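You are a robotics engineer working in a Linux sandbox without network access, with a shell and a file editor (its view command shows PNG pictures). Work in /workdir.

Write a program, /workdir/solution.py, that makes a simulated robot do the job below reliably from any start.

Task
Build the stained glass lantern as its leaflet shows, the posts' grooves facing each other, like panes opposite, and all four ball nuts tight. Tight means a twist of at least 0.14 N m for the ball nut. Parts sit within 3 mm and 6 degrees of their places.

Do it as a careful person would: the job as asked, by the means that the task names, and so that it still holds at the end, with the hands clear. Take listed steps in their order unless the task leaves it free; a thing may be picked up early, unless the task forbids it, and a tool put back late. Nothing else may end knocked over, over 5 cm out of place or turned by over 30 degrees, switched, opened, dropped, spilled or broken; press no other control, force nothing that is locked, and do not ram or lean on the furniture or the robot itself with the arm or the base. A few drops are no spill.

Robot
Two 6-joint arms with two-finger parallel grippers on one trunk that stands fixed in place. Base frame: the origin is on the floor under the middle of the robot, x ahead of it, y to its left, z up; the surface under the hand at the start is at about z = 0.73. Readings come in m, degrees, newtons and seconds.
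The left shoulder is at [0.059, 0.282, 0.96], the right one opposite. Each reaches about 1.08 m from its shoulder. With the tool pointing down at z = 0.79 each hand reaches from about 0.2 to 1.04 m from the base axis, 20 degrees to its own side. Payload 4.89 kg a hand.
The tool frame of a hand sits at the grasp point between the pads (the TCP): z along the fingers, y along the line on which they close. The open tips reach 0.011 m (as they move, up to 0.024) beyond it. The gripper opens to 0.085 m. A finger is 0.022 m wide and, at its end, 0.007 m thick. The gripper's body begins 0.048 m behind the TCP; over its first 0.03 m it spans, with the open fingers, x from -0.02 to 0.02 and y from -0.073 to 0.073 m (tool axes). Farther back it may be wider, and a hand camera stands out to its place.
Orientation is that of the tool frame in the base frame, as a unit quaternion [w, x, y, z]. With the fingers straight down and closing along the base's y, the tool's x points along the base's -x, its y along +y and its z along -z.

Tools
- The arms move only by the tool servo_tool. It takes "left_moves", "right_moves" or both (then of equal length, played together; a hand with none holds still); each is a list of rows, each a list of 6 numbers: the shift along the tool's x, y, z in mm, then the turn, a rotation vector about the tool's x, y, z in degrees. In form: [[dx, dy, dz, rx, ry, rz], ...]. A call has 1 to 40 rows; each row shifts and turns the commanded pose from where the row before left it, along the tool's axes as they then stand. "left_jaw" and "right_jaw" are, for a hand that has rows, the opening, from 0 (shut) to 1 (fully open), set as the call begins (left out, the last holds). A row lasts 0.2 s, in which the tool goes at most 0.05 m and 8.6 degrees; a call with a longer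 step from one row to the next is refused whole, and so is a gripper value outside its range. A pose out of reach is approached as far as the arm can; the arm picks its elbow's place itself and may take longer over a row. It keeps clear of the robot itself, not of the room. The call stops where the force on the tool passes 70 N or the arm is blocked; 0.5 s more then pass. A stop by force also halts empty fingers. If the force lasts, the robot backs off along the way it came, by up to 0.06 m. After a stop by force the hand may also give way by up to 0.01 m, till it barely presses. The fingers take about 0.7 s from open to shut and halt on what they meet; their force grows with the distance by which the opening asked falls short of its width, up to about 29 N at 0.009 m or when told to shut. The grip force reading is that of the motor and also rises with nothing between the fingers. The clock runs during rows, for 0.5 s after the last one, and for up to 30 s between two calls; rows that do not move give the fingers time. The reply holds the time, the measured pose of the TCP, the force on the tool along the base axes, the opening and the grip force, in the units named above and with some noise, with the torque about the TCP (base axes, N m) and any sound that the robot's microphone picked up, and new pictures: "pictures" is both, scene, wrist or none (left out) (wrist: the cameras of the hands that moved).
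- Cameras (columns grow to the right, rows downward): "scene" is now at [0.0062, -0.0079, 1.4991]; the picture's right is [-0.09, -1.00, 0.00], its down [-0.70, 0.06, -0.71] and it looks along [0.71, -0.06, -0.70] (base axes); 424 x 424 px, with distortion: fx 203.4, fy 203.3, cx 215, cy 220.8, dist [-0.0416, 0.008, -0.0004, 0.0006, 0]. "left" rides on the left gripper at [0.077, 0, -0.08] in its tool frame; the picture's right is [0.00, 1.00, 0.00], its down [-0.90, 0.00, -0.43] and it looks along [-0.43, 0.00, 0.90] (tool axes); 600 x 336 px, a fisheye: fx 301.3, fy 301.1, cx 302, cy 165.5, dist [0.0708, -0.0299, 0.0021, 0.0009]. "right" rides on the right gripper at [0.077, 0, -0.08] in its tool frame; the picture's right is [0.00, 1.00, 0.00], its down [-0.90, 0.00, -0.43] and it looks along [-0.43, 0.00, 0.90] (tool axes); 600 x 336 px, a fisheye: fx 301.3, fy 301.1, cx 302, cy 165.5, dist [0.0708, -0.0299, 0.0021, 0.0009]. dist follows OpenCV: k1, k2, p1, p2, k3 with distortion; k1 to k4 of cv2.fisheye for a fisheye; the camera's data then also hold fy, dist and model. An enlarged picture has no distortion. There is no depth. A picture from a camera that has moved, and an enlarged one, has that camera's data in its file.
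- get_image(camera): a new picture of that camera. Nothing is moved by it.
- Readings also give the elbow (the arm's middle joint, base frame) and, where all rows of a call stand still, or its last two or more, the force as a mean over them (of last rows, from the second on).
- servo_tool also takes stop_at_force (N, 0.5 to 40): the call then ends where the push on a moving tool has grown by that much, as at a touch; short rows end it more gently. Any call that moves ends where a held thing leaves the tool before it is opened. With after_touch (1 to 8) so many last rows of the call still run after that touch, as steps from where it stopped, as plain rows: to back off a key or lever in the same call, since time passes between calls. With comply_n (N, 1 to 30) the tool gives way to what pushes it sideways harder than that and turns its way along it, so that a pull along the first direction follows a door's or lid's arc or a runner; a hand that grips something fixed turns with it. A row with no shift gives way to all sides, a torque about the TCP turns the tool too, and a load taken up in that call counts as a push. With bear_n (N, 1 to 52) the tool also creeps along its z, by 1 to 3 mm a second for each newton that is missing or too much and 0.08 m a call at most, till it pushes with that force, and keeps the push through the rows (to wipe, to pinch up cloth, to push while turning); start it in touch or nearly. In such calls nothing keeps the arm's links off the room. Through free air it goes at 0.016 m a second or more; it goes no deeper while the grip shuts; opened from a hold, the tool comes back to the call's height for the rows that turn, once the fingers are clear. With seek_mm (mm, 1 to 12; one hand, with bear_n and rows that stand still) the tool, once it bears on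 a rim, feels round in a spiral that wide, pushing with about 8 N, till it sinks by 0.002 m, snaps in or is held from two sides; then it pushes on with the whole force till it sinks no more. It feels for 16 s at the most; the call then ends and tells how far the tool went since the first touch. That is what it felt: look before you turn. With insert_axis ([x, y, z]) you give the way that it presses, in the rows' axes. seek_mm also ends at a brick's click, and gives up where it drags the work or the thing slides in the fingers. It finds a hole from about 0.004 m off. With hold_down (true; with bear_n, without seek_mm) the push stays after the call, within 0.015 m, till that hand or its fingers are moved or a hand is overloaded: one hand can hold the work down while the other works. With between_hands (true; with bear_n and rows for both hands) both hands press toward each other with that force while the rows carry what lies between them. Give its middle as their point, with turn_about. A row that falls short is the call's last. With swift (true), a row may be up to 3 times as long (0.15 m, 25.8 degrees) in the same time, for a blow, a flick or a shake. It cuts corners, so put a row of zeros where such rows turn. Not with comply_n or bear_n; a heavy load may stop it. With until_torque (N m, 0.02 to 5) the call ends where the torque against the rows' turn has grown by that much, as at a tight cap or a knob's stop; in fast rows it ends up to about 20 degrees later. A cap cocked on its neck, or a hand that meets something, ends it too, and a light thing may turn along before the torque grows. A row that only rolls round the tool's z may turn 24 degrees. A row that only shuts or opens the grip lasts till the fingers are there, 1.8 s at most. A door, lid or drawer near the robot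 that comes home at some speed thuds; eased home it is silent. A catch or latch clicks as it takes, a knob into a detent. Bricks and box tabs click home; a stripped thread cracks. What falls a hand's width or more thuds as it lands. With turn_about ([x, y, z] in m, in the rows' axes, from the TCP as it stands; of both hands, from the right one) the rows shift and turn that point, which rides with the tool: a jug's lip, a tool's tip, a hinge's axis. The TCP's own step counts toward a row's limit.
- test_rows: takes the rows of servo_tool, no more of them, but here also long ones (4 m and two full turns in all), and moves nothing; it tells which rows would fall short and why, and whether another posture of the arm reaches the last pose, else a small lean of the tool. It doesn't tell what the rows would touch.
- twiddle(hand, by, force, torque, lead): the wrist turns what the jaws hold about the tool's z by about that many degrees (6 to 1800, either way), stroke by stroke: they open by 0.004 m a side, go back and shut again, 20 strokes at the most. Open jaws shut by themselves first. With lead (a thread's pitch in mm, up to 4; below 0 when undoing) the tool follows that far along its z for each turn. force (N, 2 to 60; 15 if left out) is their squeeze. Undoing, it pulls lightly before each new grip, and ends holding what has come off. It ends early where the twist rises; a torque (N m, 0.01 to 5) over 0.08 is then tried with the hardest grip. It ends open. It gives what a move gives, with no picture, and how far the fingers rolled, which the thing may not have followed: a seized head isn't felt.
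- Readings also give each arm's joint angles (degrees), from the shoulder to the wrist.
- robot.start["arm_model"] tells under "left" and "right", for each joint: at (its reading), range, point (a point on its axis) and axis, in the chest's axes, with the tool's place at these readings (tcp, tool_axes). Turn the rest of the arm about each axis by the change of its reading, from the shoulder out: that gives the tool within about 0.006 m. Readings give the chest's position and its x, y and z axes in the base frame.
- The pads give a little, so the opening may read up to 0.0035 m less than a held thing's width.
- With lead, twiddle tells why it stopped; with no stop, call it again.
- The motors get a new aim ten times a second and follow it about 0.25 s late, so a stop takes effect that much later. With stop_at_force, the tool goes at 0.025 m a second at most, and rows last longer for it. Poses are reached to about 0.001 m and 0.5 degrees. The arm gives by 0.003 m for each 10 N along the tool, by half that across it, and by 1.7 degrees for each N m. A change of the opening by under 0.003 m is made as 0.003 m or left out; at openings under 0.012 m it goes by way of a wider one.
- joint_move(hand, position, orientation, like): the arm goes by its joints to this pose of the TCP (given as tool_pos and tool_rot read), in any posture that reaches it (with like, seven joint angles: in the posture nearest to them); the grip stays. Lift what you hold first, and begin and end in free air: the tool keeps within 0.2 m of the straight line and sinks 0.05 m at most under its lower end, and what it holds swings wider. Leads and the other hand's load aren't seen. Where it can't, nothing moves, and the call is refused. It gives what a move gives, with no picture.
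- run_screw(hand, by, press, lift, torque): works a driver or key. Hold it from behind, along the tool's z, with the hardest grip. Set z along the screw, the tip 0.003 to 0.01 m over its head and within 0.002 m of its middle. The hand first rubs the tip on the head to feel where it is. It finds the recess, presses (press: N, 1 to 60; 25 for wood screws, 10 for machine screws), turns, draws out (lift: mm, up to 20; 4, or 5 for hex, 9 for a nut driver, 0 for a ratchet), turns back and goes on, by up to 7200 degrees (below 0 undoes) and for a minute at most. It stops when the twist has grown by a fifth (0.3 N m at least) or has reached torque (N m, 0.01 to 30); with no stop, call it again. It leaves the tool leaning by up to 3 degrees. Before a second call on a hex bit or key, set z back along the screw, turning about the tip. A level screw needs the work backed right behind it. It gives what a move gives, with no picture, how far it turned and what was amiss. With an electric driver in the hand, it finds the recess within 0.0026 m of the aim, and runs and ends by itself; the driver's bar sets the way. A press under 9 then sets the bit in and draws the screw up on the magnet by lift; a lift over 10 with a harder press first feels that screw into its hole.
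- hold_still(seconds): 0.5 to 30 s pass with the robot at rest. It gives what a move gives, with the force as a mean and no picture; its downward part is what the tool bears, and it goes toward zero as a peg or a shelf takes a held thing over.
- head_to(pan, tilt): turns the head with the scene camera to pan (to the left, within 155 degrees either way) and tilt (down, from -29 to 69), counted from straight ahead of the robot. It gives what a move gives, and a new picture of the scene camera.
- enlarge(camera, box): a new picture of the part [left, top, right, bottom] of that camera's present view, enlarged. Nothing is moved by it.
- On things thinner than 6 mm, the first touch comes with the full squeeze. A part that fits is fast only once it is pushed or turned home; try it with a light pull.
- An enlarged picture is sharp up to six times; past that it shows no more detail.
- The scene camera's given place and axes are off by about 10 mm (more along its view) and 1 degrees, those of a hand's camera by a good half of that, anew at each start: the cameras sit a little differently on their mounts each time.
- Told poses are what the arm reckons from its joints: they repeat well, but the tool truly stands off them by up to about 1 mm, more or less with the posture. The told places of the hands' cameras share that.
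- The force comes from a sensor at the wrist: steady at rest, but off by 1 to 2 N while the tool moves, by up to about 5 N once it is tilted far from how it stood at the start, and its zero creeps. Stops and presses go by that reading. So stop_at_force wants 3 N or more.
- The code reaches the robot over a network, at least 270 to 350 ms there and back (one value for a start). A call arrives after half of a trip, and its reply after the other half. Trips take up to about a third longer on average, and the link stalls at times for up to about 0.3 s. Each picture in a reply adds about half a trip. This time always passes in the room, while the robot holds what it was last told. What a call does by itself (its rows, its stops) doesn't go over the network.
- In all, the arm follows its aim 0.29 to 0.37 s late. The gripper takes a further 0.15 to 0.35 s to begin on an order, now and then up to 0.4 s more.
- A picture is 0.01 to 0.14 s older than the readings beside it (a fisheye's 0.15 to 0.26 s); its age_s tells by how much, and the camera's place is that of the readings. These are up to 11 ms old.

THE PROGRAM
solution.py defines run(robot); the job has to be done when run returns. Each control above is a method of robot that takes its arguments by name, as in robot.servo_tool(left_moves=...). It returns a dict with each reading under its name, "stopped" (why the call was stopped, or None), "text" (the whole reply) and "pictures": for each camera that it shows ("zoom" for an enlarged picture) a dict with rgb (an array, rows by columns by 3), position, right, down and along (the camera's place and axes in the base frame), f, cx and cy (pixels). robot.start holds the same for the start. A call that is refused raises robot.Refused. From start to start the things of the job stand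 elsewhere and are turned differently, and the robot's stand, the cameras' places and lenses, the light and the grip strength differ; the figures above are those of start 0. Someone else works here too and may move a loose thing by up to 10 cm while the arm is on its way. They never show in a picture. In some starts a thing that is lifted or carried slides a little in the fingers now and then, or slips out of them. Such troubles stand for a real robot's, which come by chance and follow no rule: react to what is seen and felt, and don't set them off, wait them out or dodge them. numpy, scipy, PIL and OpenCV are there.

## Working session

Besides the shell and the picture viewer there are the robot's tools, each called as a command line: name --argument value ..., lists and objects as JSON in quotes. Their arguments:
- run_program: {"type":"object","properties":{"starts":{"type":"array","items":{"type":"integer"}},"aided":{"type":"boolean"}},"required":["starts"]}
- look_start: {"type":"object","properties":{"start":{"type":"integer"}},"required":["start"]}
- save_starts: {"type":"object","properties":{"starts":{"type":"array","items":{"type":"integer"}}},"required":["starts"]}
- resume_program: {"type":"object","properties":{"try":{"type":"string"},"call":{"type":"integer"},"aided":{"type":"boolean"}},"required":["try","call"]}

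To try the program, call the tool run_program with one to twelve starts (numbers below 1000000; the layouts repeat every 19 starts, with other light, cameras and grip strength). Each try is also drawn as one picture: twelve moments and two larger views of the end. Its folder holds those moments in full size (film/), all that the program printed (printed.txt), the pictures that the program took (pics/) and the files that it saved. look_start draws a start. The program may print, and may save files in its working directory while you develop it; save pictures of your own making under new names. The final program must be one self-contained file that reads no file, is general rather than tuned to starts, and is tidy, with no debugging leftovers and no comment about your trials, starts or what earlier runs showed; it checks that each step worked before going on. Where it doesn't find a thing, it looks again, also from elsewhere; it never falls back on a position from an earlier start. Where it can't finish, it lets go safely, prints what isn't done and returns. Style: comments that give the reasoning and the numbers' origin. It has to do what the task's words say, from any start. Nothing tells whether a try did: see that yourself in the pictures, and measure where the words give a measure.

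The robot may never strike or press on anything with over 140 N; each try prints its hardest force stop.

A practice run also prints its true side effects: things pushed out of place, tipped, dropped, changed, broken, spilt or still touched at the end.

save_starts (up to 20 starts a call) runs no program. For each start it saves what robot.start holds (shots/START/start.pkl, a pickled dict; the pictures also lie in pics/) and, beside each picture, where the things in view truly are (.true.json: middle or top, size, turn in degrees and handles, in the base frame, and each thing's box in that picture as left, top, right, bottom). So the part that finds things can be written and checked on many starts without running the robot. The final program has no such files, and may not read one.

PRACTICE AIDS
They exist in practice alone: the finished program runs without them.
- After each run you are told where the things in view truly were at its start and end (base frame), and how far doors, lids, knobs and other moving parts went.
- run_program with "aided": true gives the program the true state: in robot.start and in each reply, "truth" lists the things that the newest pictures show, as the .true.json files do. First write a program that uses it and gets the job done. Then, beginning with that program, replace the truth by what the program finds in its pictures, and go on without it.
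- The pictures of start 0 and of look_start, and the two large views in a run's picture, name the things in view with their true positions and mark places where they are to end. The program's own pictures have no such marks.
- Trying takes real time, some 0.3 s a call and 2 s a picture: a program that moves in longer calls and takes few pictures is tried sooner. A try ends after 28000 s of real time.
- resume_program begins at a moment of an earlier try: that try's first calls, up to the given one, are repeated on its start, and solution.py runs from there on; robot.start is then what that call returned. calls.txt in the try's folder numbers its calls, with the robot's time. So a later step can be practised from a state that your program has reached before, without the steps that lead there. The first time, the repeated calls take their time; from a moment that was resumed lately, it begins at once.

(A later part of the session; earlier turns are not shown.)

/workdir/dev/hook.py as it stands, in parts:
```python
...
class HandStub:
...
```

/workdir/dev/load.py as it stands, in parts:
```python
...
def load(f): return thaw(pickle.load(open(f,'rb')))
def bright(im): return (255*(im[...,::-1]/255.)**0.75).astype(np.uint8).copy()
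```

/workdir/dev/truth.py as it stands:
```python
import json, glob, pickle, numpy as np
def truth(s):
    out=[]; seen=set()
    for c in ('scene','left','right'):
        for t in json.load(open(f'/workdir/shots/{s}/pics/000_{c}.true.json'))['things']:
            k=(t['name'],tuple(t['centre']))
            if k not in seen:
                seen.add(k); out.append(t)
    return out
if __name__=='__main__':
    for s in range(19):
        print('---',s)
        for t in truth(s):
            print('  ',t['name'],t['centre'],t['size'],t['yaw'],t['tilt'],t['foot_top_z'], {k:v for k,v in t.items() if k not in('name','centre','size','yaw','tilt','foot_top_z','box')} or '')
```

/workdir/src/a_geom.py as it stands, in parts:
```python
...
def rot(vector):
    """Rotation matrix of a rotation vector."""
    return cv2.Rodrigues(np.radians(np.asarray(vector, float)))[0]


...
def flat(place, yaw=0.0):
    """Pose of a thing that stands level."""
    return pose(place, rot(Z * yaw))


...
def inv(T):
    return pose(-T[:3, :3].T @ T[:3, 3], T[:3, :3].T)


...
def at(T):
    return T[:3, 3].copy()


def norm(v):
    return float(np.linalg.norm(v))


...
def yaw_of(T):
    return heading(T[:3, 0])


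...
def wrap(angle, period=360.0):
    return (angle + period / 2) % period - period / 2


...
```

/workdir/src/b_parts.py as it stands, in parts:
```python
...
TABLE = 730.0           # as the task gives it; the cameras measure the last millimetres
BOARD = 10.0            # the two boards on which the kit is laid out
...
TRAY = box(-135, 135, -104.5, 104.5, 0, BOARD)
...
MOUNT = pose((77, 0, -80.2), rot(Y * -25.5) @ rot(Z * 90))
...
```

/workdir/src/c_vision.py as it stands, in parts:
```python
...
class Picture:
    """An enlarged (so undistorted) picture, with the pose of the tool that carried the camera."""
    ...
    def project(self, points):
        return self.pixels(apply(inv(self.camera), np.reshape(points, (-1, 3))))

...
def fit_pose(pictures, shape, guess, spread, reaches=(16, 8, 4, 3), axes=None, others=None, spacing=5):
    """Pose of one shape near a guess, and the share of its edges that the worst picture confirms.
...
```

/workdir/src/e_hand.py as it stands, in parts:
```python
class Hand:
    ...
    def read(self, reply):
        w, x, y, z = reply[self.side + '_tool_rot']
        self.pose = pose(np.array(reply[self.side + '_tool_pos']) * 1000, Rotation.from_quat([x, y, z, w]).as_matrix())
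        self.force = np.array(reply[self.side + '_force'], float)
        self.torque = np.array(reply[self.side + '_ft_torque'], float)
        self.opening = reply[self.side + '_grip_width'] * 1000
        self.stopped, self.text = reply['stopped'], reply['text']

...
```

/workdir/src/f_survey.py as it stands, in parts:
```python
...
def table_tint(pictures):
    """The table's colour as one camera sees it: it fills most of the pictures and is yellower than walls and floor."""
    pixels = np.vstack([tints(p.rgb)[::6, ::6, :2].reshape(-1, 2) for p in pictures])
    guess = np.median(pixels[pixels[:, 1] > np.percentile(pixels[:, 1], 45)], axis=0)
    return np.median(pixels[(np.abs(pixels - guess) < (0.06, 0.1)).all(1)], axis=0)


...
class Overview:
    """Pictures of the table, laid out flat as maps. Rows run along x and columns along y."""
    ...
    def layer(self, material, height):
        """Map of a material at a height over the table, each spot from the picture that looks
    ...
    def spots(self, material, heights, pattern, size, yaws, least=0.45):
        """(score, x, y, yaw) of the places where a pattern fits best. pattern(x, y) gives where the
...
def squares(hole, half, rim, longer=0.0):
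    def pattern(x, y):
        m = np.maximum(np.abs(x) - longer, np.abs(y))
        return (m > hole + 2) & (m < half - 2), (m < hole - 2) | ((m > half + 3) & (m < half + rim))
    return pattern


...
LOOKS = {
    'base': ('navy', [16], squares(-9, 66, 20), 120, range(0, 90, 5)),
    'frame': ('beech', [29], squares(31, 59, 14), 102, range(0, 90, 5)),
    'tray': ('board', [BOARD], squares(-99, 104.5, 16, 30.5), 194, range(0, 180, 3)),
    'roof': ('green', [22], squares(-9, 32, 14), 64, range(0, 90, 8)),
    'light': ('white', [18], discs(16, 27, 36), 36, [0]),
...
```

```bash
cd /workdir; cat src/g_kinds.py src/h_scene.py; cat dev/hook.py dev/t4.py dev/load.py
```

```text
# ---------------------------------------------------------------- the parts, and how to hold them

def grasp(width, tips, yaw, lean=0.0, place=(0, 0)):
    """Tool pose in a part's frame, with the lower corner of the finger tips at the height tips."""
    tips += PAD * abs(np.sin(np.radians(lean)))
    return hand_pose((*place, tips), yaw, lean) @ shift(z=-tip_z(width))


def round_boxes(radius, height):
    """Three boxes that together hold a cylinder closely."""
    return [(-a * radius, a * radius, -b * radius, b * radius, 0, height) for a, b in ((1, 0.45), (0.8, 0.8), (0.45, 1))]


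class Kind:
    """What is known of one kind of part.

    boxes: its bulk. skin: the part of its surface that shows the colour by which it is found.
    width, tips, places: it is pinched across this width, with the finger tips at this height, at one
    of these (x, y, yaw). leans: how far the hand may lean in a grasp that only brings it into the open.
    """

    def __init__(self, shape, boxes, width, tips, places, skin=None, leans=(), gap=14.0, middle=None):
        self.shape, self.boxes, self.width, self.skin, self.gap = shape, boxes, width, skin or shape, gap
        self.height = shape.vertices[:, 2].max()
        self.middle = Z * (middle or (self.skin.vertices[:, 2].max() + self.skin.vertices[:, 2].min()) / 2)
        self.grasps = [grasp(width, tips, yaw, 0, (x, y)) for x, y, yaw in places]
        self.leaning = [grasp(width, low, yaw, s * lean, (x, y)) for x, y, yaw in places
                        for lean, low in leans for s in (-1, 1)]
        self.balls = np.vstack([self.fill(np.reshape(b, (3, 2))) for b in boxes])

    @staticmethod
    def fill(bounds):
        radius = min(np.ptp(bounds, axis=1).min() / 2, 10)
        lines = [np.linspace(a + radius, b - radius, int((b - a - 2 * radius) / 16 + 1.99)) for a, b in bounds]
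        return np.array([(x, y, z, radius) for x in lines[0] for y in lines[1] for z in lines[2]])


ALL_ROUND = [(0, 0, yaw) for yaw in range(0, 360, 15)]
SQUARE = [(0, 0, yaw) for yaw in range(0, 360, 90)]
BARS = [(45 * np.sin(np.radians(k)) * s, -45 * np.cos(np.radians(k)) * s, k) for k in range(0, 360, 90) for s in (-1, 1)]
KINDS = {
    # The base is only slid, by its ring.
    'base': Kind(BASE, [(-66, 66, -66, 66, 0, PLATE)]
                 + [(x * ROD_AT - 3.5, x * ROD_AT + 3.5, y * ROD_AT - 3.5, y * ROD_AT + 3.5, 0, ROD_TOP) for x, y in CORNERS],
                 55, PLATE + 1, ALL_ROUND),
    # The tips have to end above the ring, 4.5 mm high, that takes the dish, and above the dish that takes the light.
    'dish': Kind(DISH, round_boxes(23, 11.3), 46.2, 5.0, ALL_ROUND, leans=[(12, 1.5), (22, 1.5), (32, 1.2)]),
    'light': Kind(LIGHT, round_boxes(19, 16), 38.2, 7.5, ALL_ROUND, lathe([(19.1, 14.5), (0, 14.5)]),
                  leans=[(12, 2), (22, 2), (32, 2)]),
    'post': Kind(POST, [(-10, 10, -10, 10, 0, POST_H)], 20, POST_H - 27, SQUARE, gap=10),
    'pane': Kind(PANE, [(-PANE_W / 2, PANE_W / 2, -2, 2, 0, PANE_H)], PANE_T, PANE_H - 28, SQUARE[::2]),
    'frame': Kind(FRAME, [(-59, 59, -59, -31, 0, FRAME_H), (-59, 59, 31, 59, 0, FRAME_H), (-59, -31, -31, 31, 0, FRAME_H),
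                          (31, 59, -31, 31, 0, FRAME_H)], 28, 0.8, BARS),
    'nut': Kind(NUT, round_boxes(10, 12) + [(-6, 6, -6, 6, 12, 25)], 20, 2.0, ALL_ROUND, leans=[(12, 1.5), (22, 1.2)],
                middle=8),
    'roof': Kind(ROOF, [(-35, 35, -35, 35, 0, 12), (-22, 22, -22, 22, 12, 24), (-10, 10, -10, 10, 24, 52)], 17.9, 37, ALL_ROUND,
                 lathe([(31, 8.7), (8, 32)], 4), leans=[(12, 36), (22, 35.5), (32, 35)]),
}


class Part:
    def __init__(self, kind, name):
        self.type, self.kind, self.name = kind, KINDS[kind], name
        self.pose = None        # where it is, or was last seen
        self.held = None        # its pose in the tool frame, while it is in a hand
        self.seat = None        # its pose in the frame of the base, once it is built in
        self.pattern = None     # of a pane

    def outline(self, T=None):
        """Corners of its boxes in the base frame."""
        corners = [(x, y, z) for b in self.kind.boxes for x in b[:2] for y in b[2:4] for z in b[4:]]
        return apply(self.pose if T is None else T, corners)


# ---------------------------------------------------------------- measuring a part in close pictures

def in_colour(picture, material):
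    """The picture with nothing in it but how much each pixel looks like the material."""
    out = copy(picture)
    out.plain = True
    out.logs = np.dstack([cv2.GaussianBlur(MATERIALS[material](*cv2.split(against_table(picture))), (0, 0), 2)] * 3)
    return out


def agreement(picture, shape):
    """For a picture from in_colour: its share inside the shape's outline less that in a band round it."""
    mask = silhouette(picture, apply(inv(picture.camera), shape.vertices), shape.faces)
    if mask.sum() < 20:
        return 0.0
    side = int(np.sqrt(mask.sum()) / 6) * 2 + 1
    band = cv2.dilate(mask, np.ones((side, side), np.uint8)) > mask
    share = picture.logs[::2, ::2, 0]
    return float(share[mask > 0].mean() - (share[band].mean() if band.any() else 0))


def crossing(pictures, points):
    """The point nearest to the rays from each camera through its point."""
    across = [np.eye(3) - np.outer(*[unit(point - at(p.camera))] * 2) for p, point in zip(pictures, points)]
    return np.linalg.lstsq(sum(across), sum(A @ point for A, point in zip(across, points)), rcond=None)[0]


def attitudes(part, yaw):
    """The ways in which a small part may lie: flat, or tilted on a board's edge; a nut mostly on its side."""
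    tilts = {'nut': [(90, 20), (68, 30), (112, 30), (20, 60)], 'frame': [(10, 90)]}.get(part.type, [(18, 45)])
    return [rot(Z * yaw)] + [rot(rot(Z * way) @ Y * tilt) @ rot(Z * yaw) for tilt, step in tilts for way in range(0, 360, step)]


def measure_small(part, pictures, others):
    """Pose of a low part from pictures that show it near where it is expected, and how sure that is."""
    material, heights, pattern, size, yaws = LOOKS[part.type]
    near, kind, points = apply(part.pose, part.kind.middle), part.kind, []
    for picture in pictures:
        view = Overview([picture], near, size + 25, 1.0)
        found = [s for s in view.spots(material, [near[2] - TABLE], pattern, size, yaws, 0.3) if norm(s[1:3] - near[:2]) < 22]
        if not found:
            return part.pose, 0.0
        points.append(np.r_[found[0][1:3], near[2]])
    middle = crossing(pictures, points)
    middle[2] = np.clip(middle[2], near[2] - 12, near[2] + 12)
    plain = [in_colour(p, material) for p in pictures]

    def score(T):
        return min(agreement(p, kind.skin.placed(T)) for p in plain)
    guesses = sorted((pose(middle - R @ kind.middle, R) for R in attitudes(part, found[0][3])), key=score, reverse=True)
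    fits = [fit_pose(plain, kind.skin, T, (3, 3, 4, 10, 10, 10), (24, 12, 6), shift(*middle), others, 8)[0]
            for T in guesses[:6]]
    if part.type == 'nut':          # polished brass has too many edges of its own
        best = max(fits, key=score)
        return best, score(best)
    level = pose(middle - kind.middle, rot(Z * found[0][3]))
    return max((fit_pose(pictures, kind.shape, T, (2, 2, 3, 6, 6, 4), (16, 8, 4, 3), shift(*middle), others)
                for T in sorted(fits, key=score)[-3:] + [level]), key=lambda r: r[1])


def measure_post(part, pictures, others):
    """A standing post: its four turns differ by the notches in its top."""
    top = Shape(POST.vertices, POST.faces, POST.edges[(POST.vertices[POST.edges[:, :2], 2] > 1).all(1)])
    bar = lathe([(10, 0), (10, POST_H), (0, POST_H)], 4) + lathe([(3.85, POST_H - 0.1), (3.85, POST_H)], 4)
    T = max((fit_pose(pictures, bar, shift(x, y) @ part.pose, (3, 3, 1, 0.3, 0.3, 4), (24, 12, 6), others=others, spacing=8)
             for x, y in [(0, 0), (3, 0), (-3, 0), (0, 3), (0, -3)]), key=lambda r: r[1])[0]
    T = max((fit_pose(pictures, top, T @ spin(Z, k), (0.3, 0.3, 0.5, 0.01, 0.01, 1), (4, 3), spacing=3)
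             for k in range(0, 360, 90)), key=lambda r: r[1])[0]
    return fit_pose(pictures, POST, T, (0.5, 0.5, 1, 0.3, 0.3, 1), (6, 4, 3), others=others)


def measure_pane(part, pictures, others):
    """A pane in its slot, where it leans to one side or the other."""
    return max((fit_pose(pictures, PANE, part.pose @ shift(x, y) @ spin(X, lean), (3, 3, 1, 2, 0.3, 2), (20, 10, 5, 3),
                         part.pose, others) for lean in (-2, 2) for x in (-3, 3) for y in (-5, 0, 5)), key=lambda r: r[1])


def pane_pattern(part, pictures, others):
    """Tulip panes are mostly yellow and red, diamond panes white and blue."""
    face = apply(part.pose, [(x, 0, z) for x in range(-30, 31, 5) for z in range(25, 101, 5)])
    yellow = []
    for picture in pictures:
        if abs(unit(at(picture.camera) - face.mean(0)) @ part.pose[:3, 1]) > 0.12:
            view = inv(picture.camera)
            uv = picture.project(face)
            uv = uv[picture.holds(uv) & ~hidden(apply(view, face), (picture.cover() + others).placed(view))].astype(int)
            yellow += list(against_table(picture)[uv[:, 1], uv[:, 0], 1])
    return None if len(yellow) < 30 else 'tulip' if np.mean(yellow) > 0.05 else 'diamond'


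# ---------------------------------------------------------------- knowing the table

class Bench:
    """The two hands, the parts, and where everything is."""

    def __init__(self, robot):
        self.robot, self.room = robot, Room()
        self.left, self.right = Hand(robot, 'left', self.room), Hand(robot, 'right', self.room)
        self.left.other, self.right.other = self.right, self.left
        self.active = self.left
        self.base, self.dish, self.light, self.frame, self.roof = (
            Part(kind, kind) for kind in ('base', 'dish', 'light', 'frame', 'roof'))
        self.posts, self.panes, self.nuts = ([Part(kind, f'{kind} {n}') for n in (1, 2, 3, 4)] for kind in ('post', 'pane', 'nut'))
        self.parts = [self.base, self.dish, self.light, *self.posts, *self.panes, self.frame, *self.nuts, self.roof]
        self.overview = None

    def use(self, hand):
        """Only one arm is over the table at a time."""
        if self.active is not hand:
            self.active.park()
            self.active = hand
        return hand

    def lay(self, part, T):
        """Notes where a part is. What is built in goes along with the base."""
        part.pose = T
        self.room.put(part.name, T, part.kind.boxes)
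        for other in self.parts if part is self.base else ():
            if other.seat is not None:
                self.lay(other, T @ other.seat)

    def around(self, part, reach=170):
        """The bulk of the other parts near this one, which may hide some of it."""
        return join([NOTHING] + [box(*b).placed(p.pose).blind() for p in self.parts for b in p.kind.boxes
                                 if p is not part and p.pose is not None and p.held is None and p.seat is None
                                 and norm(at(p.pose) - at(part.pose)) < reach])

    def lantern(self):
        """The base and what is built in, in the base's frame. Glass and polished brass only hide things."""
        shapes = [BASE]
        for part in self.parts:
            if part.seat is not None:
                clear = part.type in ('dish', 'post', 'frame')
                shapes += [part.kind.shape.placed(part.seat)] if clear else [box(*b).placed(part.seat).blind()
                                                                             for b in part.kind.boxes]
        return join(shapes)

    # ---- the first look

    def scan(self, hand, y, rows=((930, 25), (650, 10), (370, 0))):
        """Pictures of a strip of the table, 750 mm wide, from a height that clears all but the walls."""
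        pictures = []
        for x, slant in rows:
            self.use(hand).travel(hand.viewpoint(np.array([x, y, TABLE]), 430 / np.cos(np.radians(slant)), 0, slant), 85)
            pictures += [hand.picture([left, 0, left + 220, 220]) for left in (85, 295)]
        hand.wood = table_tint(pictures) if hand.wood is None else hand.wood
        return pictures

    def survey(self):
        self.left.park()
        self.active = self.right
        pictures = self.scan(self.right, -290)
        pictures += self.scan(self.left, 140)
        self.note_room(Overview(pictures), 15)
        if not self.spot(self.base, self.tidy(Overview(pictures))):
            self.search(self.left, self.base)
        # Nothing else is known yet, so the hands keep above the height of the tallest part.
        self.room.put('unknown', shift(z=TABLE), [(200, 1200, -800, 800, 0, 165)])
        for hand in (self.left, self.right):
            self.calibrate(self.use(hand))
        self.room.remove('unknown')
        self.overview = Overview(pictures)
        self.note_room(self.overview, 3)
        view = self.tidy(Overview(pictures))
        self.note_rack(view)
        for part in (self.frame, self.roof, self.dish, self.light, *self.nuts):
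            self.spot(part, self.tidy(view))
        self.note_tray()

    def note_room(self, view, margin):
        back, right, sheets = room_limits(view)
        self.room.put('walls', np.eye(4), [(back - margin, 2000, -1500, 1500, 0, 2000), (-500, 2000, -1500, right + margin, 0, 2000)])
        for n in range(3):
            self.room.remove(f'leaflet {n}')
        for n, (T, half) in enumerate(sheets[:3]):
            # A leaflet leans back from its foot, on a stand.
            self.room.put(f'leaflet {n}', T, [(LEAFLET_LEAN * z - margin, 250, -half - margin, half + margin, z, z + 80)
                                              for z in (0, 80, 160, 240)])

    def note_rack(self, view):
        for attempt in range(3):
            found = view.spots(*LOOKS['rack'], least=0.35)
            if found:
                break
            view = self.tidy(Overview(self.scan(self.left, (220, 60)[attempt % 2], ((800, 10), (600, 0), (420, 0)))))
        else:
            raise Trouble('the posts were not found')
        _, x, y, yaw = found[0]
        rack = flat((x, y, TABLE + BOARD), yaw)
        # The panes stand on that side of the posts on which their board goes on.
        board = view.layer('board', BOARD)[0]
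        rack = max((rack, rack @ spin(Z, 180)), key=lambda T: board[np.linalg.norm(view.grid - apply(T, (60, 0, 0))[:2], axis=2) < 22].mean())
        self.room.put('rack', rack, [(-33, 215, -97, 97, -BOARD, 0)])
        for k, (post, pane) in enumerate(zip(self.posts, self.panes)):
            self.lay(post, rack @ shift(0, (k - 1.5) * PITCH))
            self.lay(pane, rack @ shift(ROWS, (k - 1.5) * PITCH))
        # All that stands beyond the rack belongs to someone else.
        edge = apply(rack, [(x, y, 0) for x in (-33, 215) for y in (-97, 97)])[:, 1].max()
        self.room.put('other kit', shift(z=TABLE), [(200, 1200, edge + 35, 900, 0, 160)])

    def note_tray(self):
        if self.frame.pose is not None:
            view = Overview(self.overview.pictures, at(self.frame.pose), 300, 2.0)
            for _, x, y, yaw in view.spots(*LOOKS['tray'], least=0.3)[:1]:
                self.room.put('tray', flat((x, y, TABLE), yaw), [(-135, 135, -104.5, 104.5, 0, BOARD)])

    def calibrate(self, hand):
        """Finds how the camera sits on its hand: only the true mount makes all views of the base agree."""
        pictures = []
        for yaw, slant in ((0, 25), (60, 0), (130, 25), (0, -5), (-70, 25), (-140, 5)):
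            hand.look(apply(self.base.pose, (0, 0, 50)), 290, yaw, slant, 30)
            pictures.append(hand.picture_of(self.base.outline(), 1.3))
        covers = [p.cover() for p in pictures]

        def scene(x):
            base = BASE.placed(self.base.pose @ nudge(x[6:]))
            return [(base + cover).placed(inv(p.tool @ MOUNT @ nudge(x[:6]))) for p, cover in zip(pictures, covers)]
        spread = (10, 10, 12, 0.6, 0.6, 0.6, 12, 12, 2, 0.2, 0.2, 4)
        x, quality = fit(pictures, scene, spread, (60, 40, 24, 12, 6, 3, 3), spacing=7)
        if np.median(quality) < 0.6:
            raise Trouble(f'the {hand.side} camera could not be calibrated')
        hand.mount = MOUNT @ nudge(x[:6])
        self.lay(self.base, self.base.pose @ nudge(x[6:]))
        hand.table = self.base.pose[2, 3]

    # ---- finding one part

    def tidy(self, view, but=None):
        """Hides all in an overview that is known, except the boards and one part."""
        for name, boxes in self.room.things.items():
            if name not in ('table', 'trunk', 'walls', 'tray', 'rack', 'unknown', but and but.name):
                view.hide(boxes)
        return view

    def spot(self, part, view):
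        """Looks for a part in an overview; of several like it, takes the one nearest to where it was."""
        material, heights, pattern, size, yaws = LOOKS[part.type]
        found = view.spots(material, heights, pattern, size, yaws)
        found = [s for s in found if s[0] > 0.8 * found[0][0]]
        if found:
            _, x, y, yaw = found[0] if part.pose is None else min(found, key=lambda s: norm(s[1:3] - at(part.pose)[:2]))
            z = TABLE + (heights[0] - part.kind.middle[2] if part.type not in ('base', 'post') else 0)
            self.lay(part, flat((x, y, z), yaw))
        return bool(found)

    def search(self, hand, part):
        """Looks for a part round where it was last seen, then over the whole table from other places."""
        if part.pose is not None:
            near = at(part.pose) * [1, 1, 0] + Z * TABLE
            hand.look(near, 400, hand.yaw(), 10, 85)
            pictures = [hand.picture([left, 0, left + 300, 300]) for left in (60, 240)]
            if self.spot(part, self.tidy(Overview(pictures, near, 260), part)):
                return
        for y in (-280, -60, 160):
            if self.spot(part, self.tidy(Overview(self.scan(hand, y, ((900, 20), (700, 0), (520, 0), (340, 0)))), part)):
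                return
        raise Trouble(f'the {part.name} was not found')

    def locate(self, hand, part):
        """Measures a loose part in two close views, a quarter turn apart."""
        for attempt in range(4):
            if part.pose is None or attempt % 2:
                self.search(hand, part)
            tall = part.type in ('post', 'pane')
            target = apply(part.pose, part.kind.middle + Z * 35 * tall)
            distance = 240 if tall or part.type == 'frame' else 200
            yaw = yaw_of(part.pose) if part.type == 'pane' else hand.yaw() + 40 * attempt
            pictures = []
            for yaws in ((yaw, yaw + 180), (yaw - 90, yaw + 90)):
                hand.look(target, distance, min(yaws, key=lambda a: abs(wrap(a - hand.yaw() / 2))), 20, 85,
                          (part.name,), [p.camera for p in pictures])
                pictures.append(hand.picture_of(np.vstack([part.outline() + step for step in (*np.eye(3) * 12, *np.eye(3) * -12)])))
            others = self.around(part)
            T, quality = {'post': measure_post, 'pane': measure_pane}.get(part.type, measure_small)(part, pictures, others)
            if quality > 0.5:
                self.lay(part, T)
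                if part.type == 'pane':
                    part.pattern = pane_pattern(part, pictures, others) or part.pattern
                return
        raise Trouble(f'the {part.name} was not recognised')


# ================================================================ development only
import pickle, os, time as _time, sys
np.set_printoptions(precision=2, suppress=True, linewidth=170)
_N = [0]; _LOG = []
def log(*a):
    with open('log.txt', 'a') as f: print(*a, file=f)
def overlay(pic, shape):
    im = (255 * (pic.rgb[..., ::-1] / 255.) ** 0.75).astype(np.uint8).copy()
    uv = edge_points(pic, (shape + pic.cover()).placed(inv(pic.camera)), 5)[3]
    for u, v in uv: cv2.circle(im, (int(round(u * 8)), int(round(v * 8))), 6, (255, 0, 255), -1, cv2.LINE_AA, 3)
    return im
def show(tag, pictures, shape):
    os.makedirs('ov', exist_ok=True)
    for p in pictures:
        cv2.imwrite('ov/%03d_%s.jpg' % (_N[0], tag.replace(' ', '')), overlay(p, shape), [cv2.IMWRITE_JPEG_QUALITY, 88]); _N[0] += 1
def pp(T): return '%s yaw %.2f tilt %.2f' % (at(T), yaw_of(T), tilt_of(T))
class HandStub:
    def __init__(s, h): s.mount, s.wood, s.side, s.table = h.mount, h.wood, h.side, h.table
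def _getstate(p):
    d = dict(p.__dict__); d.pop('logs'); d['rgb'] = cv2.imencode('.jpg', p.rgb, [cv2.IMWRITE_JPEG_QUALITY, 98, cv2.IMWRITE_JPEG_SAMPLING_FACTOR, cv2.IMWRITE_JPEG_SAMPLING_FACTOR_444])[1]; d['hand'] = HandStub(p.hand); return d
def _setstate(p, d):
    p.plain = False; p.__dict__.update(d); p.rgb = cv2.imdecode(p.rgb, 1); p.logs = np.log(cv2.GaussianBlur(p.rgb.astype(np.float32), (0, 0), 0.8) + 25)
def freeze(o):
    """plain data, so that it can be loaded outside of this module"""
    if isinstance(o, Picture): d = _getstate(o); d['hand'] = d['hand'].__dict__; return ('Picture', d)
    if isinstance(o, Shape): return ('Shape', o.__dict__)
    if isinstance(o, Part): return ('Part', {k: v for k, v in o.__dict__.items() if k != 'kind'})
    if isinstance(o, (list, tuple)): return ('list', [freeze(x) for x in o])
    return ('raw', o)
def thaw(t):
    k, d = t
    if k == 'Picture':
        p = Picture.__new__(Picture); h = HandStub.__new__(HandStub); h.__dict__.update(d['hand']); _setstate(p, dict(d, hand=h)); return p
    if k == 'Shape': return Shape(**d)
    if k == 'Part': p = Part(d['type'], d['name']); p.__dict__.update(d); return p
    return [thaw(x) for x in d] if k == 'list' else d
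def dump(tag, *things):
    os.makedirs('data', exist_ok=True); _LOG.append(tag)
    pickle.dump(freeze(things), open('data/%03d_%s.pkl' % (len(_LOG), tag.replace(' ', '')), 'wb'))
def _wrap_measure(name):
    f = globals()[name]
    def g(part, pictures, others):
        dump('m_' + part.name, part, pictures, others); t = _time.time()
        T, q = f(part, pictures, others)
        log('measure', part.name, pp(T), 'q %.2f' % q, 'moved', at(T) - at(part.pose), '%.1fs' % (_time.time() - t)); show(part.name, pictures, part.kind.shape.placed(T))
        return T, q
    globals()[name] = g
def install():
    for n in ('measure_small', 'measure_post', 'measure_pane'): _wrap_measure(n)
    f0 = fit
    def g(pictures, scene, spread, reaches, start=None, spacing=5):
        x, q = f0(pictures, scene, spread, reaches, start, spacing)
        if len(spread) >= 12: log('calib', x, q); dump('calib', pictures, _B[0].base.pose)
        return x, q
    globals()['fit'] = g
    s0 = Bench.scan
    def scan(self, *a):
        P = s0(self, *a); dump('scan', P); return P
    Bench.scan = scan
    i0 = Bench.__init__
    def init(self, robot): i0(self, robot); _B.append(self)
    Bench.__init__ = init
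_B = []
def run(robot):
    install(); b=Bench(robot); b.survey()
    for p in b.parts: log(p.name, p.pose is not None and pp(p.pose))
    log({k:[(at(T).round(),h) for T,h in v][:1] for k,v in b.room.things.items() if k in('tray','rack','leaflet 0','leaflet 1','walls','other kit')})
    for h,parts in ((b.right,[b.dish,b.light,b.frame,b.roof,*b.nuts]),(b.left,b.posts+b.panes)):
        b.use(h)
        for p in parts:
            try: b.locate(h,p); log(p.name,p.pattern)
            except Trouble as t: log('TROUBLE',t)
        P=[]
        for w in (10,30,55):
            h.look(np.array([500,-100,730.]),300,0,10,w); h.rest(4); P.append(h.picture([190,110,410,330]))
        dump('pads',P)
import glob,pickle,sys
for f in sorted(glob.glob('/workdir/src/[a-y]_*.py'))+['/workdir/dev/hook.py']: exec(compile(open(f).read(),f,'exec'))
sys.path.insert(0,'/workdir/dev')
from mont import mont
from truth import truth
def load(f): return thaw(pickle.load(open(f,'rb')))
def bright(im): return (255*(im[...,::-1]/255.)**0.75).astype(np.uint8).copy()
```

View /workdir/start0/pics/000_scene.png

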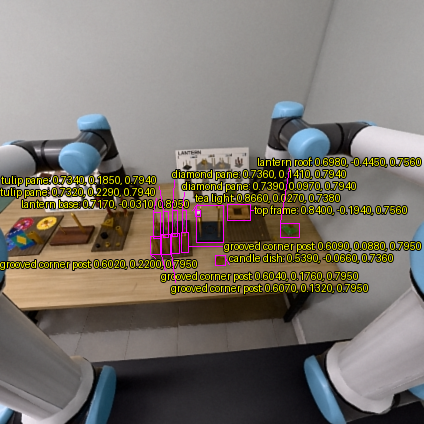

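```bash
cd /workdir; ls runs runs/011_start9 runs/011_start9/data shots; cat runs/011_start9/log.txt; cat dev/truth.py dev/v6.py dev/m1.py dev/mont.py
```

```text
runs:
002_start0
003_start0
004_start0
005_start0
006_start0
007_start0
008_start13
008_start3
009_start1
009_start12
009_start15
009_start17
009_start18
009_start2
009_start4
009_start6
009_start7
009_start9
010_start9
011_start9

runs/011_start9:
calls.txt
data
film
film.png
log.txt
ov
pics
printed.txt
solution.py

runs/011_start9/data:
001_scan.pkl
002_scan.pkl
003_calib.pkl
004_calib.pkl
005_m_dish.pkl
006_m_light.pkl
007_m_frame.pkl
008_m_roof.pkl
009_m_nut1.pkl
010_m_nut2.pkl
011_m_nut3.pkl
012_m_nut4.pkl
013_pads.pkl
014_m_post1.pkl
015_m_post2.pkl
016_m_post3.pkl
017_m_post4.pkl
018_m_pane1.pkl
019_m_pane2.pkl
020_m_pane3.pkl

shots:
0
1
10
11
12
13
14
15
16
17
18
2
3
4
5
6
7
8
9
calib [ 4.01 -2.84 -4.77  0.08 -0.22  0.15  1.58  3.46  1.39 -0.09  0.09 -1.02] [0.87 0.89 0.87 0.9  0.89 0.88]
calib [-3.89  2.11 -8.35  0.1   0.28  0.16  1.87 -0.17 -0.43  0.04 -0.19  0.1 ] [0.9  0.92 0.83 0.91 0.88 0.9 ]
base [569.4  -40.04 730.96] yaw 79.08 tilt 0.11
dish [ 574.   -444.    736.35] yaw 0.00 tilt 0.00
light [ 606.  -370.   733.5] yaw 0.00 tilt 0.00
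post 1 [491.6  135.23 740.  ] yaw -18.00 tilt 0.00
post 2 [505.2  177.08 740.  ] yaw -18.00 tilt 0.00
post 3 [518.8  218.92 740.  ] yaw -18.00 tilt 0.00
post 4 [532.4  260.77 740.  ] yaw -18.00 tilt 0.00
pane 1 [615.24  95.06 740.  ] yaw -18.00 tilt 0.00
pane 2 [628.84 136.9  740.  ] yaw -18.00 tilt 0.00
pane 3 [642.44 178.75 740.  ] yaw -18.00 tilt 0.00
pane 4 [656.03 220.6  740.  ] yaw -18.00 tilt 0.00
frame [ 634. -206.  755.] yaw 0.00 tilt 0.00
nut 1 [428.  -26.  730.5] yaw 0.00 tilt 0.00
nut 2 [ 680.  -314.   730.5] yaw 0.00 tilt 0.00
nut 3 [ 718.  -318.   730.5] yaw 0.00 tilt 0.00
nut 4 [ 724.  -122.   730.5] yaw 0.00 tilt 0.00
roof [ 426.   -344.    731.65] yaw 80.00 tilt 0.00
{'walls': [(array([1498.,    0., 1000.]), array([ 502.5, 1500. , 1000. ]))], 'leaflet 0': [(array([888., -84., 770.]), array([126.5 , 212.28,  40.  ]))], 'leaflet 1': [], 'rack': [(array([599., 170., 735.]), array([124.,  97.,   5.]))], 'other kit': [(array([700., 618., 810.]), array([500.  , 282.27,  80.  ]))], 'tray': [(array([ 520., -234.,  735.]), array([135. , 104.5,   5. ]))]}
measure dish [ 573.93 -445.1   731.01] yaw -1.16 tilt 0.19 q 0.85 moved [-0.07 -1.1  -5.34] 0.4s
dish None
measure light [ 605.5  -363.54  737.79] yaw 2.85 tilt 17.92 q 0.95 moved [-0.5   6.46  4.29] 0.2s
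light None
measure frame [ 633.24 -206.62  752.49] yaw -0.12 tilt 0.14 q 0.96 moved [-0.76 -0.62 -2.51] 0.6s
frame None
measure roof [ 429.   -343.76  738.63] yaw 78.89 tilt 13.84 q 0.90 moved [3.   0.24 6.98] 0.4s
roof None
measure nut 1 [417.52 -22.56 743.14] yaw -171.86 tilt 112.84 q 0.61 moved [-10.48   3.44  12.64] 0.2s
nut 1 None
measure nut 2 [ 676.29 -322.33  757.26] yaw -2.41 tilt 122.15 q 0.56 moved [-3.71 -8.33 26.76] 0.2s
nut 2 None
measure nut 3 [ 713.92 -329.25  751.98] yaw -4.93 tilt 110.77 q 0.50 moved [ -4.08 -11.25  21.48] 0.2s
nut 3 None
measure nut 4 [ 725.01 -123.16  726.96] yaw 1.93 tilt 15.72 q 0.57 moved [ 1.01 -1.16 -3.54] 0.2s
nut 4 None
measure post 1 [489.21 137.65 740.45] yaw 73.29 tilt 0.12 q 0.71 moved [-2.39  2.41  0.45] 0.2s
post 1 None
measure post 2 [501.66 179.47 740.83] yaw -106.62 tilt 0.07 q 0.80 moved [-3.54  2.39  0.83] 0.2s
post 2 None
measure post 3 [514.56 221.94 740.71] yaw 73.15 tilt 0.12 q 0.76 moved [-4.24  3.02  0.71] 0.2s
post 3 None
measure post 4 [526.81 264.12 740.68] yaw 163.14 tilt 0.06 q 0.73 moved [-5.58  3.35  0.68] 0.2s
post 4 None
measure pane 1 [613.66 100.19 740.14] yaw -16.67 tilt 1.89 q 0.79 moved [-1.59  5.13  0.14] 0.2s
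pane 1 diamond
measure pane 2 [626.25 142.42 740.11] yaw -16.52 tilt 1.90 q 0.73 moved [-2.59  5.52  0.11] 0.2s
pane 2 diamond
measure pane 3 [639.56 183.11 740.62] yaw -16.42 tilt 0.51 q 0.48 moved [-2.88  4.36  0.62] 0.2s
import json, glob, pickle, numpy as np
def truth(s):
    out=[]; seen=set()
    for c in ('scene','left','right'):
        for t in json.load(open(f'/workdir/shots/{s}/pics/000_{c}.true.json'))['things']:
            k=(t['name'],tuple(t['centre']))
            if k not in seen:
                seen.add(k); out.append(t)
    return out
if __name__=='__main__':
    for s in range(19):
        print('---',s)
        for t in truth(s):
            print('  ',t['name'],t['centre'],t['size'],t['yaw'],t['tilt'],t['foot_top_z'], {k:v for k,v in t.items() if k not in('name','centre','size','yaw','tilt','foot_top_z','box')} or '')
exec(open('/workdir/dev/load.py').read())
P=load(sorted(glob.glob(sys.argv[1]+'/data/*scan*'))[0])[0]
v=Overview(P,(633,-207),300,2.0); print(v.spots(*LOOKS['tray'],least=.2))
P+=load(sorted(glob.glob(sys.argv[1]+'/data/*scan*'))[1])[0]
v=Overview(P,(633,-207),300,2.0); print(v.spots(*LOOKS['tray'],least=.2))
exec(open('/workdir/dev/load.py').read())
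ims=[]
for f in sys.argv[1:]:
    part,P,others=load(f); t=_time.time()
    T,q={'post': measure_post, 'pane': measure_pane}.get(part.type, measure_small)(part,P,others)
    print(f.split('/')[1],part.name,pp(T),'axis %.1f'%heading(T[:3,2]),'q %.2f'%q,'%.1fs'%(_time.time()-t))
    ims+=[cv2.resize(overlay(p,part.kind.shape.placed(T))[100:500,100:500] if part.type=='nut' else overlay(p,part.kind.shape.placed(T)),(300,300),interpolation=cv2.INTER_AREA) for p in P]
cv2.imwrite('/workdir/view/a.png',mont(ims,4 if len(ims)<13 else 6))
#!/usr/bin/env python3
# usage: mont.py out cols scale files...
import sys, cv2, numpy as np, os
def mont(ims,cols,labels=None):
    h=max(i.shape[0] for i in ims); w=max(i.shape[1] for i in ims)
    rows=(len(ims)+cols-1)//cols
    g=np.zeros((rows*h,cols*w,3),np.uint8)
    for k,i in enumerate(ims):
        y,x=k//cols*h,k%cols*w
        g[y:y+i.shape[0],x:x+i.shape[1]]=i
        if labels: 
            cv2.putText(g,str(labels[k]),(x+3,y+14),0,0.45,(0,0,0),3)
            cv2.putText(g,str(labels[k]),(x+3,y+14),0,0.45,(0,255,255),1)
    return g
if __name__=='__main__':
    out,cols,sc=sys.argv[1],int(sys.argv[2]),float(sys.argv[3])
    ims=[cv2.resize(cv2.imread(f),None,fx=sc,fy=sc,interpolation=cv2.INTER_CUBIC if sc>1 else cv2.INTER_AREA) for f in sys.argv[4:]]
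    cv2.imwrite(out,mont(ims,cols,[os.path.basename(f)[:-4] for f in sys.argv[4:]]))
```

```bash
cd /workdir; cat > dev/v7.py <<'E'
exec(open('/workdir/dev/load.py').read())
P=[]
for f in sorted(glob.glob(sys.argv[1]+'/data/*scan*'))[:2]: P+=load(f)[0]
v=Overview(P,(633,-207),260,1.0)
def rgbmap(v,h):
    points = np.dstack([v.grid, np.full(v.grid.shape[:2], TABLE + h)]).reshape(-1, 3)
    out=np.zeros((*v.grid.shape[:2],3),np.uint8); nearest=np.full(v.grid.shape[:2], np.inf)
    for p,free in zip(v.pictures,v.free):
        u,w=p.project(points).T.reshape(2,*nearest.shape).astype(np.float32)
        away=np.linalg.norm(v.grid-at(p.camera)[:2],axis=2)
        use=(cv2.remap(free,u,w,cv2.INTER_NEAREST)>0)&(away<nearest)
        out[use]=cv2.remap(p.rgb,u,w,cv2.INTER_LINEAR)[use]; nearest[use]=away[use]
    return bright(out)[::-1,::-1]
a=rgbmap(v,10)
b=cv2.cvtColor((v.layer('board',10)[0]*255).astype(np.uint8)[::-1,::-1],cv2.COLOR_GRAY2BGR)
cv2.imwrite('view/a.png',np.hstack([a,b]))
E
python3 dev/v7.py runs/011_start9; ls runs/009_start1 runs/009_start1/pics | head -40; cat dev/v5.py
```

```text
runs/009_start1:
calls.txt
film
film.png
log.pkl
pics
printed.txt
solution.py

runs/009_start1/pics:
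000_left.json
000_left.png
000_right.json
000_right.png
000_scene.json
000_scene.png
004_zoom.json
004_zoom.png
005_zoom.json
005_zoom.png
007_zoom.json
007_zoom.png
008_zoom.json
008_zoom.png
011_zoom.json
011_zoom.png
012_zoom.json
012_zoom.png
016_zoom.json
016_zoom.png
017_zoom.json
017_zoom.png
019_zoom.json
019_zoom.png
020_zoom.json
020_zoom.png
023_zoom.json
023_zoom.png
024_zoom.json
024_zoom.png
exec(open('/workdir/dev/load.py').read())
ims=[]
for r,side,idx in (('runs/008_start3','right',(0,)),('runs/009_start18','left',(3,5)),("runs/009_start17","right",(3,))):
    P=[p for p in load(r) if p.meta['side']==side]; w=table_tint(P)
    for p in P: p.wood=w
    for i in idx:
        p=P[i]; t=against_table(p)
        ims+=[cv2.resize(x,None,fx=.55,fy=.55,interpolation=cv2.INTER_AREA) for x in (bright(p.rgb),cv2.applyColorMap(np.clip(128+t[...,0]*640,0,255).astype(np.uint8),cv2.COLORMAP_JET),cv2.applyColorMap(np.clip(128+t[...,1]*200,0,255).astype(np.uint8),cv2.COLORMAP_JET))]
cv2.imwrite('/workdir/view/a.png',mont([ims[3*k+j] for j in range(3) for k in range(4)],4))
```

View /workdir/view/a.png

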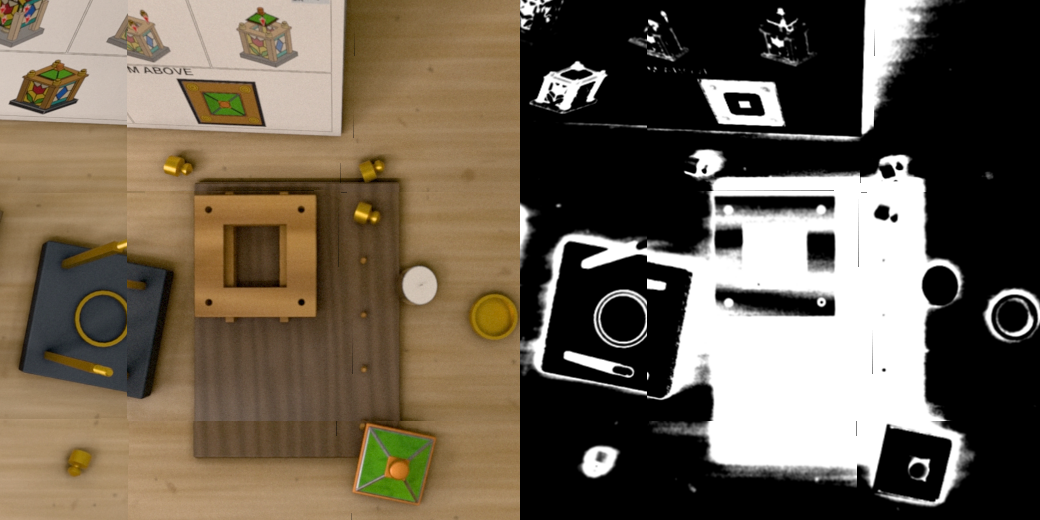

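```bash
cd /workdir; python3 dev/m1.py runs/011_start9/data/*nut*; cat > dev/v7.py <<'E'
exec(open('/workdir/dev/load.py').read())
P=[]
for f in sorted(glob.glob(sys.argv[1]+'/data/*scan*'))[:2]: P+=load(f)[0]
part,Q,o=load(glob.glob(sys.argv[1]+'/data/*m_frame*')[0])
for p in P:
    if p.hand.side=='right': p.hand.mount=Q[0].hand.mount
P=[p for p in P if p.hand.side=='right']
v=Overview(P,at(part.pose),300,2.0)
print(v.spots(*LOOKS['tray'],least=.2))
im=v.layer('board',10)[0]
span = np.arange(-97,98)*2.
local = np.stack(np.meshgrid(span, span, indexing='ij'), -1)
for x,y,yaw in ((574,-244,0),(519,-235,78)):
    inside,outside=LOOKS['tray'][2](*np.moveaxis(local @ rot(Z * yaw)[:2, :2], -1, 0))
    i,j=np.abs(v.xs-x).argmin(),np.abs(v.ys-y).argmin()
    big=np.pad(im,97); w=big[i:i+195,j:j+195]; print(w[inside].mean(),w[outside].mean())
E
python3 dev/v7.py runs/011_start9
```

```text
011_start9 nut 1 [435.12 -27.41 739.98] yaw 65.98 tilt 90.06 axis 155.8 q 0.85 0.2s
011_start9 nut 2 [ 679.54 -305.58  750.55] yaw -21.78 tilt 89.95 axis -111.8 q 0.71 0.2s
011_start9 nut 3 [ 714.94 -310.9   740.82] yaw 22.02 tilt 90.23 axis -68.0 q 0.65 0.2s
011_start9 nut 4 [ 725.51 -113.69  740.28] yaw -16.11 tilt 91.68 axis -106.0 q 0.80 0.2s
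[(0.5777609348297119, np.float64(522.0), np.float64(-234.0), 78), (0.333638072013855, np.float64(696.0), np.float64(-246.0), 81), (0.24613861739635468, np.float64(558.0), np.float64(24.0), 168)]
0.872194 0.4321205
0.7863209 0.21302527
```

```bash
cd /workdir; cat > dev/v7.py <<'E'
exec(open('/workdir/dev/load.py').read())
import json
for r in sorted(glob.glob('runs/009_*')+glob.glob('runs/008_*')):
    s=int(r.split('start')[1])
    st=pickle.load(open(f'shots/{s}/start.pkl','rb'))
    h=HandStub.__new__(HandStub); h.mount=MOUNT; h.opening=85; h.side='right'
    P=[]
    for f in sorted(glob.glob(r+'/pics/*zoom.json'))[:12]:
        d=json.load(open(f)); d['rgb']=cv2.imread(f[:-4]+'png')[...,::-1]
        if d['position'][1]<-0.1: P.append(Picture(d,h))
    h.wood=table_tint(P)
    fr=[t for t in truth(s) if t['name']=='top frame'][0]; F=flat(np.array(fr['centre'])*1000*[1,1,0]+Z*TABLE,fr['yaw'])
    v=Overview(P,at(F),300,2.0)
    sp=v.spots('board',[BOARD],squares(-99,104.5,45,30.5),234,range(0,180,3),least=.15)[:3]
    res=[]
    for sc,x,y,yaw in sp:
        T,q=fit_pose(P,TRAY,flat((x,y,TABLE),yaw),(8,8,.5,.1,.1,3),(24,12,6,4))
        res.append((round(sc,2),at(inv(flat((x,y,TABLE),yaw))@F)[:2].round(),round(wrap(yaw-fr['yaw'],180)),at(inv(T)@F)[:2].round(),round(wrap(yaw_of(T)-fr['yaw'],180),1)))
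    print(s,len(P),round(fr['yaw']),*res[:2])
E
python3 dev/v7.py
```

```text
13 6 90 (0.66, array([-62., -37.]), 87, array([-62., -32.]), -89.8) (0.23, array([-149., -161.]), 15, array([-162., -154.]), 19.2)
3 6 90 (0.75, array([72., 46.]), -90, array([70., 38.]), 89.9) (0.17, array([-30., 223.]), 12, array([-39., 242.]), 7.0)
1 6 90 (0.67, array([-57., -55.]), 87, array([-64., -44.]), -89.9) (0.25, array([-14., 224.]), 0, array([-28., 221.]), -3.4)
12 6 90 (0.63, array([70., 46.]), -90, array([68., 45.]), 89.5) (0.21, array([-121., -174.]), 6, array([-120., -170.]), 5.7)
15 6 88 (0.78, array([-58., -39.]), 89, array([-57., -39.]), -89.7) (0.26, array([-86., 234.]), -1, array([-85., 244.]), -0.2)
17 6 90 (0.63, array([-62., -49.]), 87, array([-65., -40.]), 89.9) (0.28, array([-72., 233.]), -3, array([-64., 237.]), -0.8)
18 6 90 (0.72, array([62., 44.]), -90, array([57., 40.]), -89.6) (0.2, array([  80., -222.]), -90, array([  75., -240.]), -87.2)
2 6 90 (0.58, array([62., 37.]), -87, array([64., 37.]), -89.9) (0.22, array([-189.,  -97.]), 36, array([-189., -110.]), 33.2)
4 6 92 (0.69, array([62., 39.]), -89, array([60., 39.]), 89.9) (0.22, array([-164., -118.]), -2, array([-158., -118.]), -2.3)
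6 6 100 (0.69, array([73., 39.]), 89, array([73., 40.]), 88.9) (0.19, array([ 105., -222.]), 83, array([ 118., -224.]), 78.3)
7 6 93 (0.67, array([64., 39.]), -90, array([64., 35.]), -89.8) (0.19, array([ 51., 221.]), 81, array([ 67., 234.]), 82.7)
9 6 90 (0.65, array([56., 38.]), -90, array([59., 38.]), 90.0) (0.22, array([-102.,  239.]), 84, array([-95., 247.]), 85.7)
```

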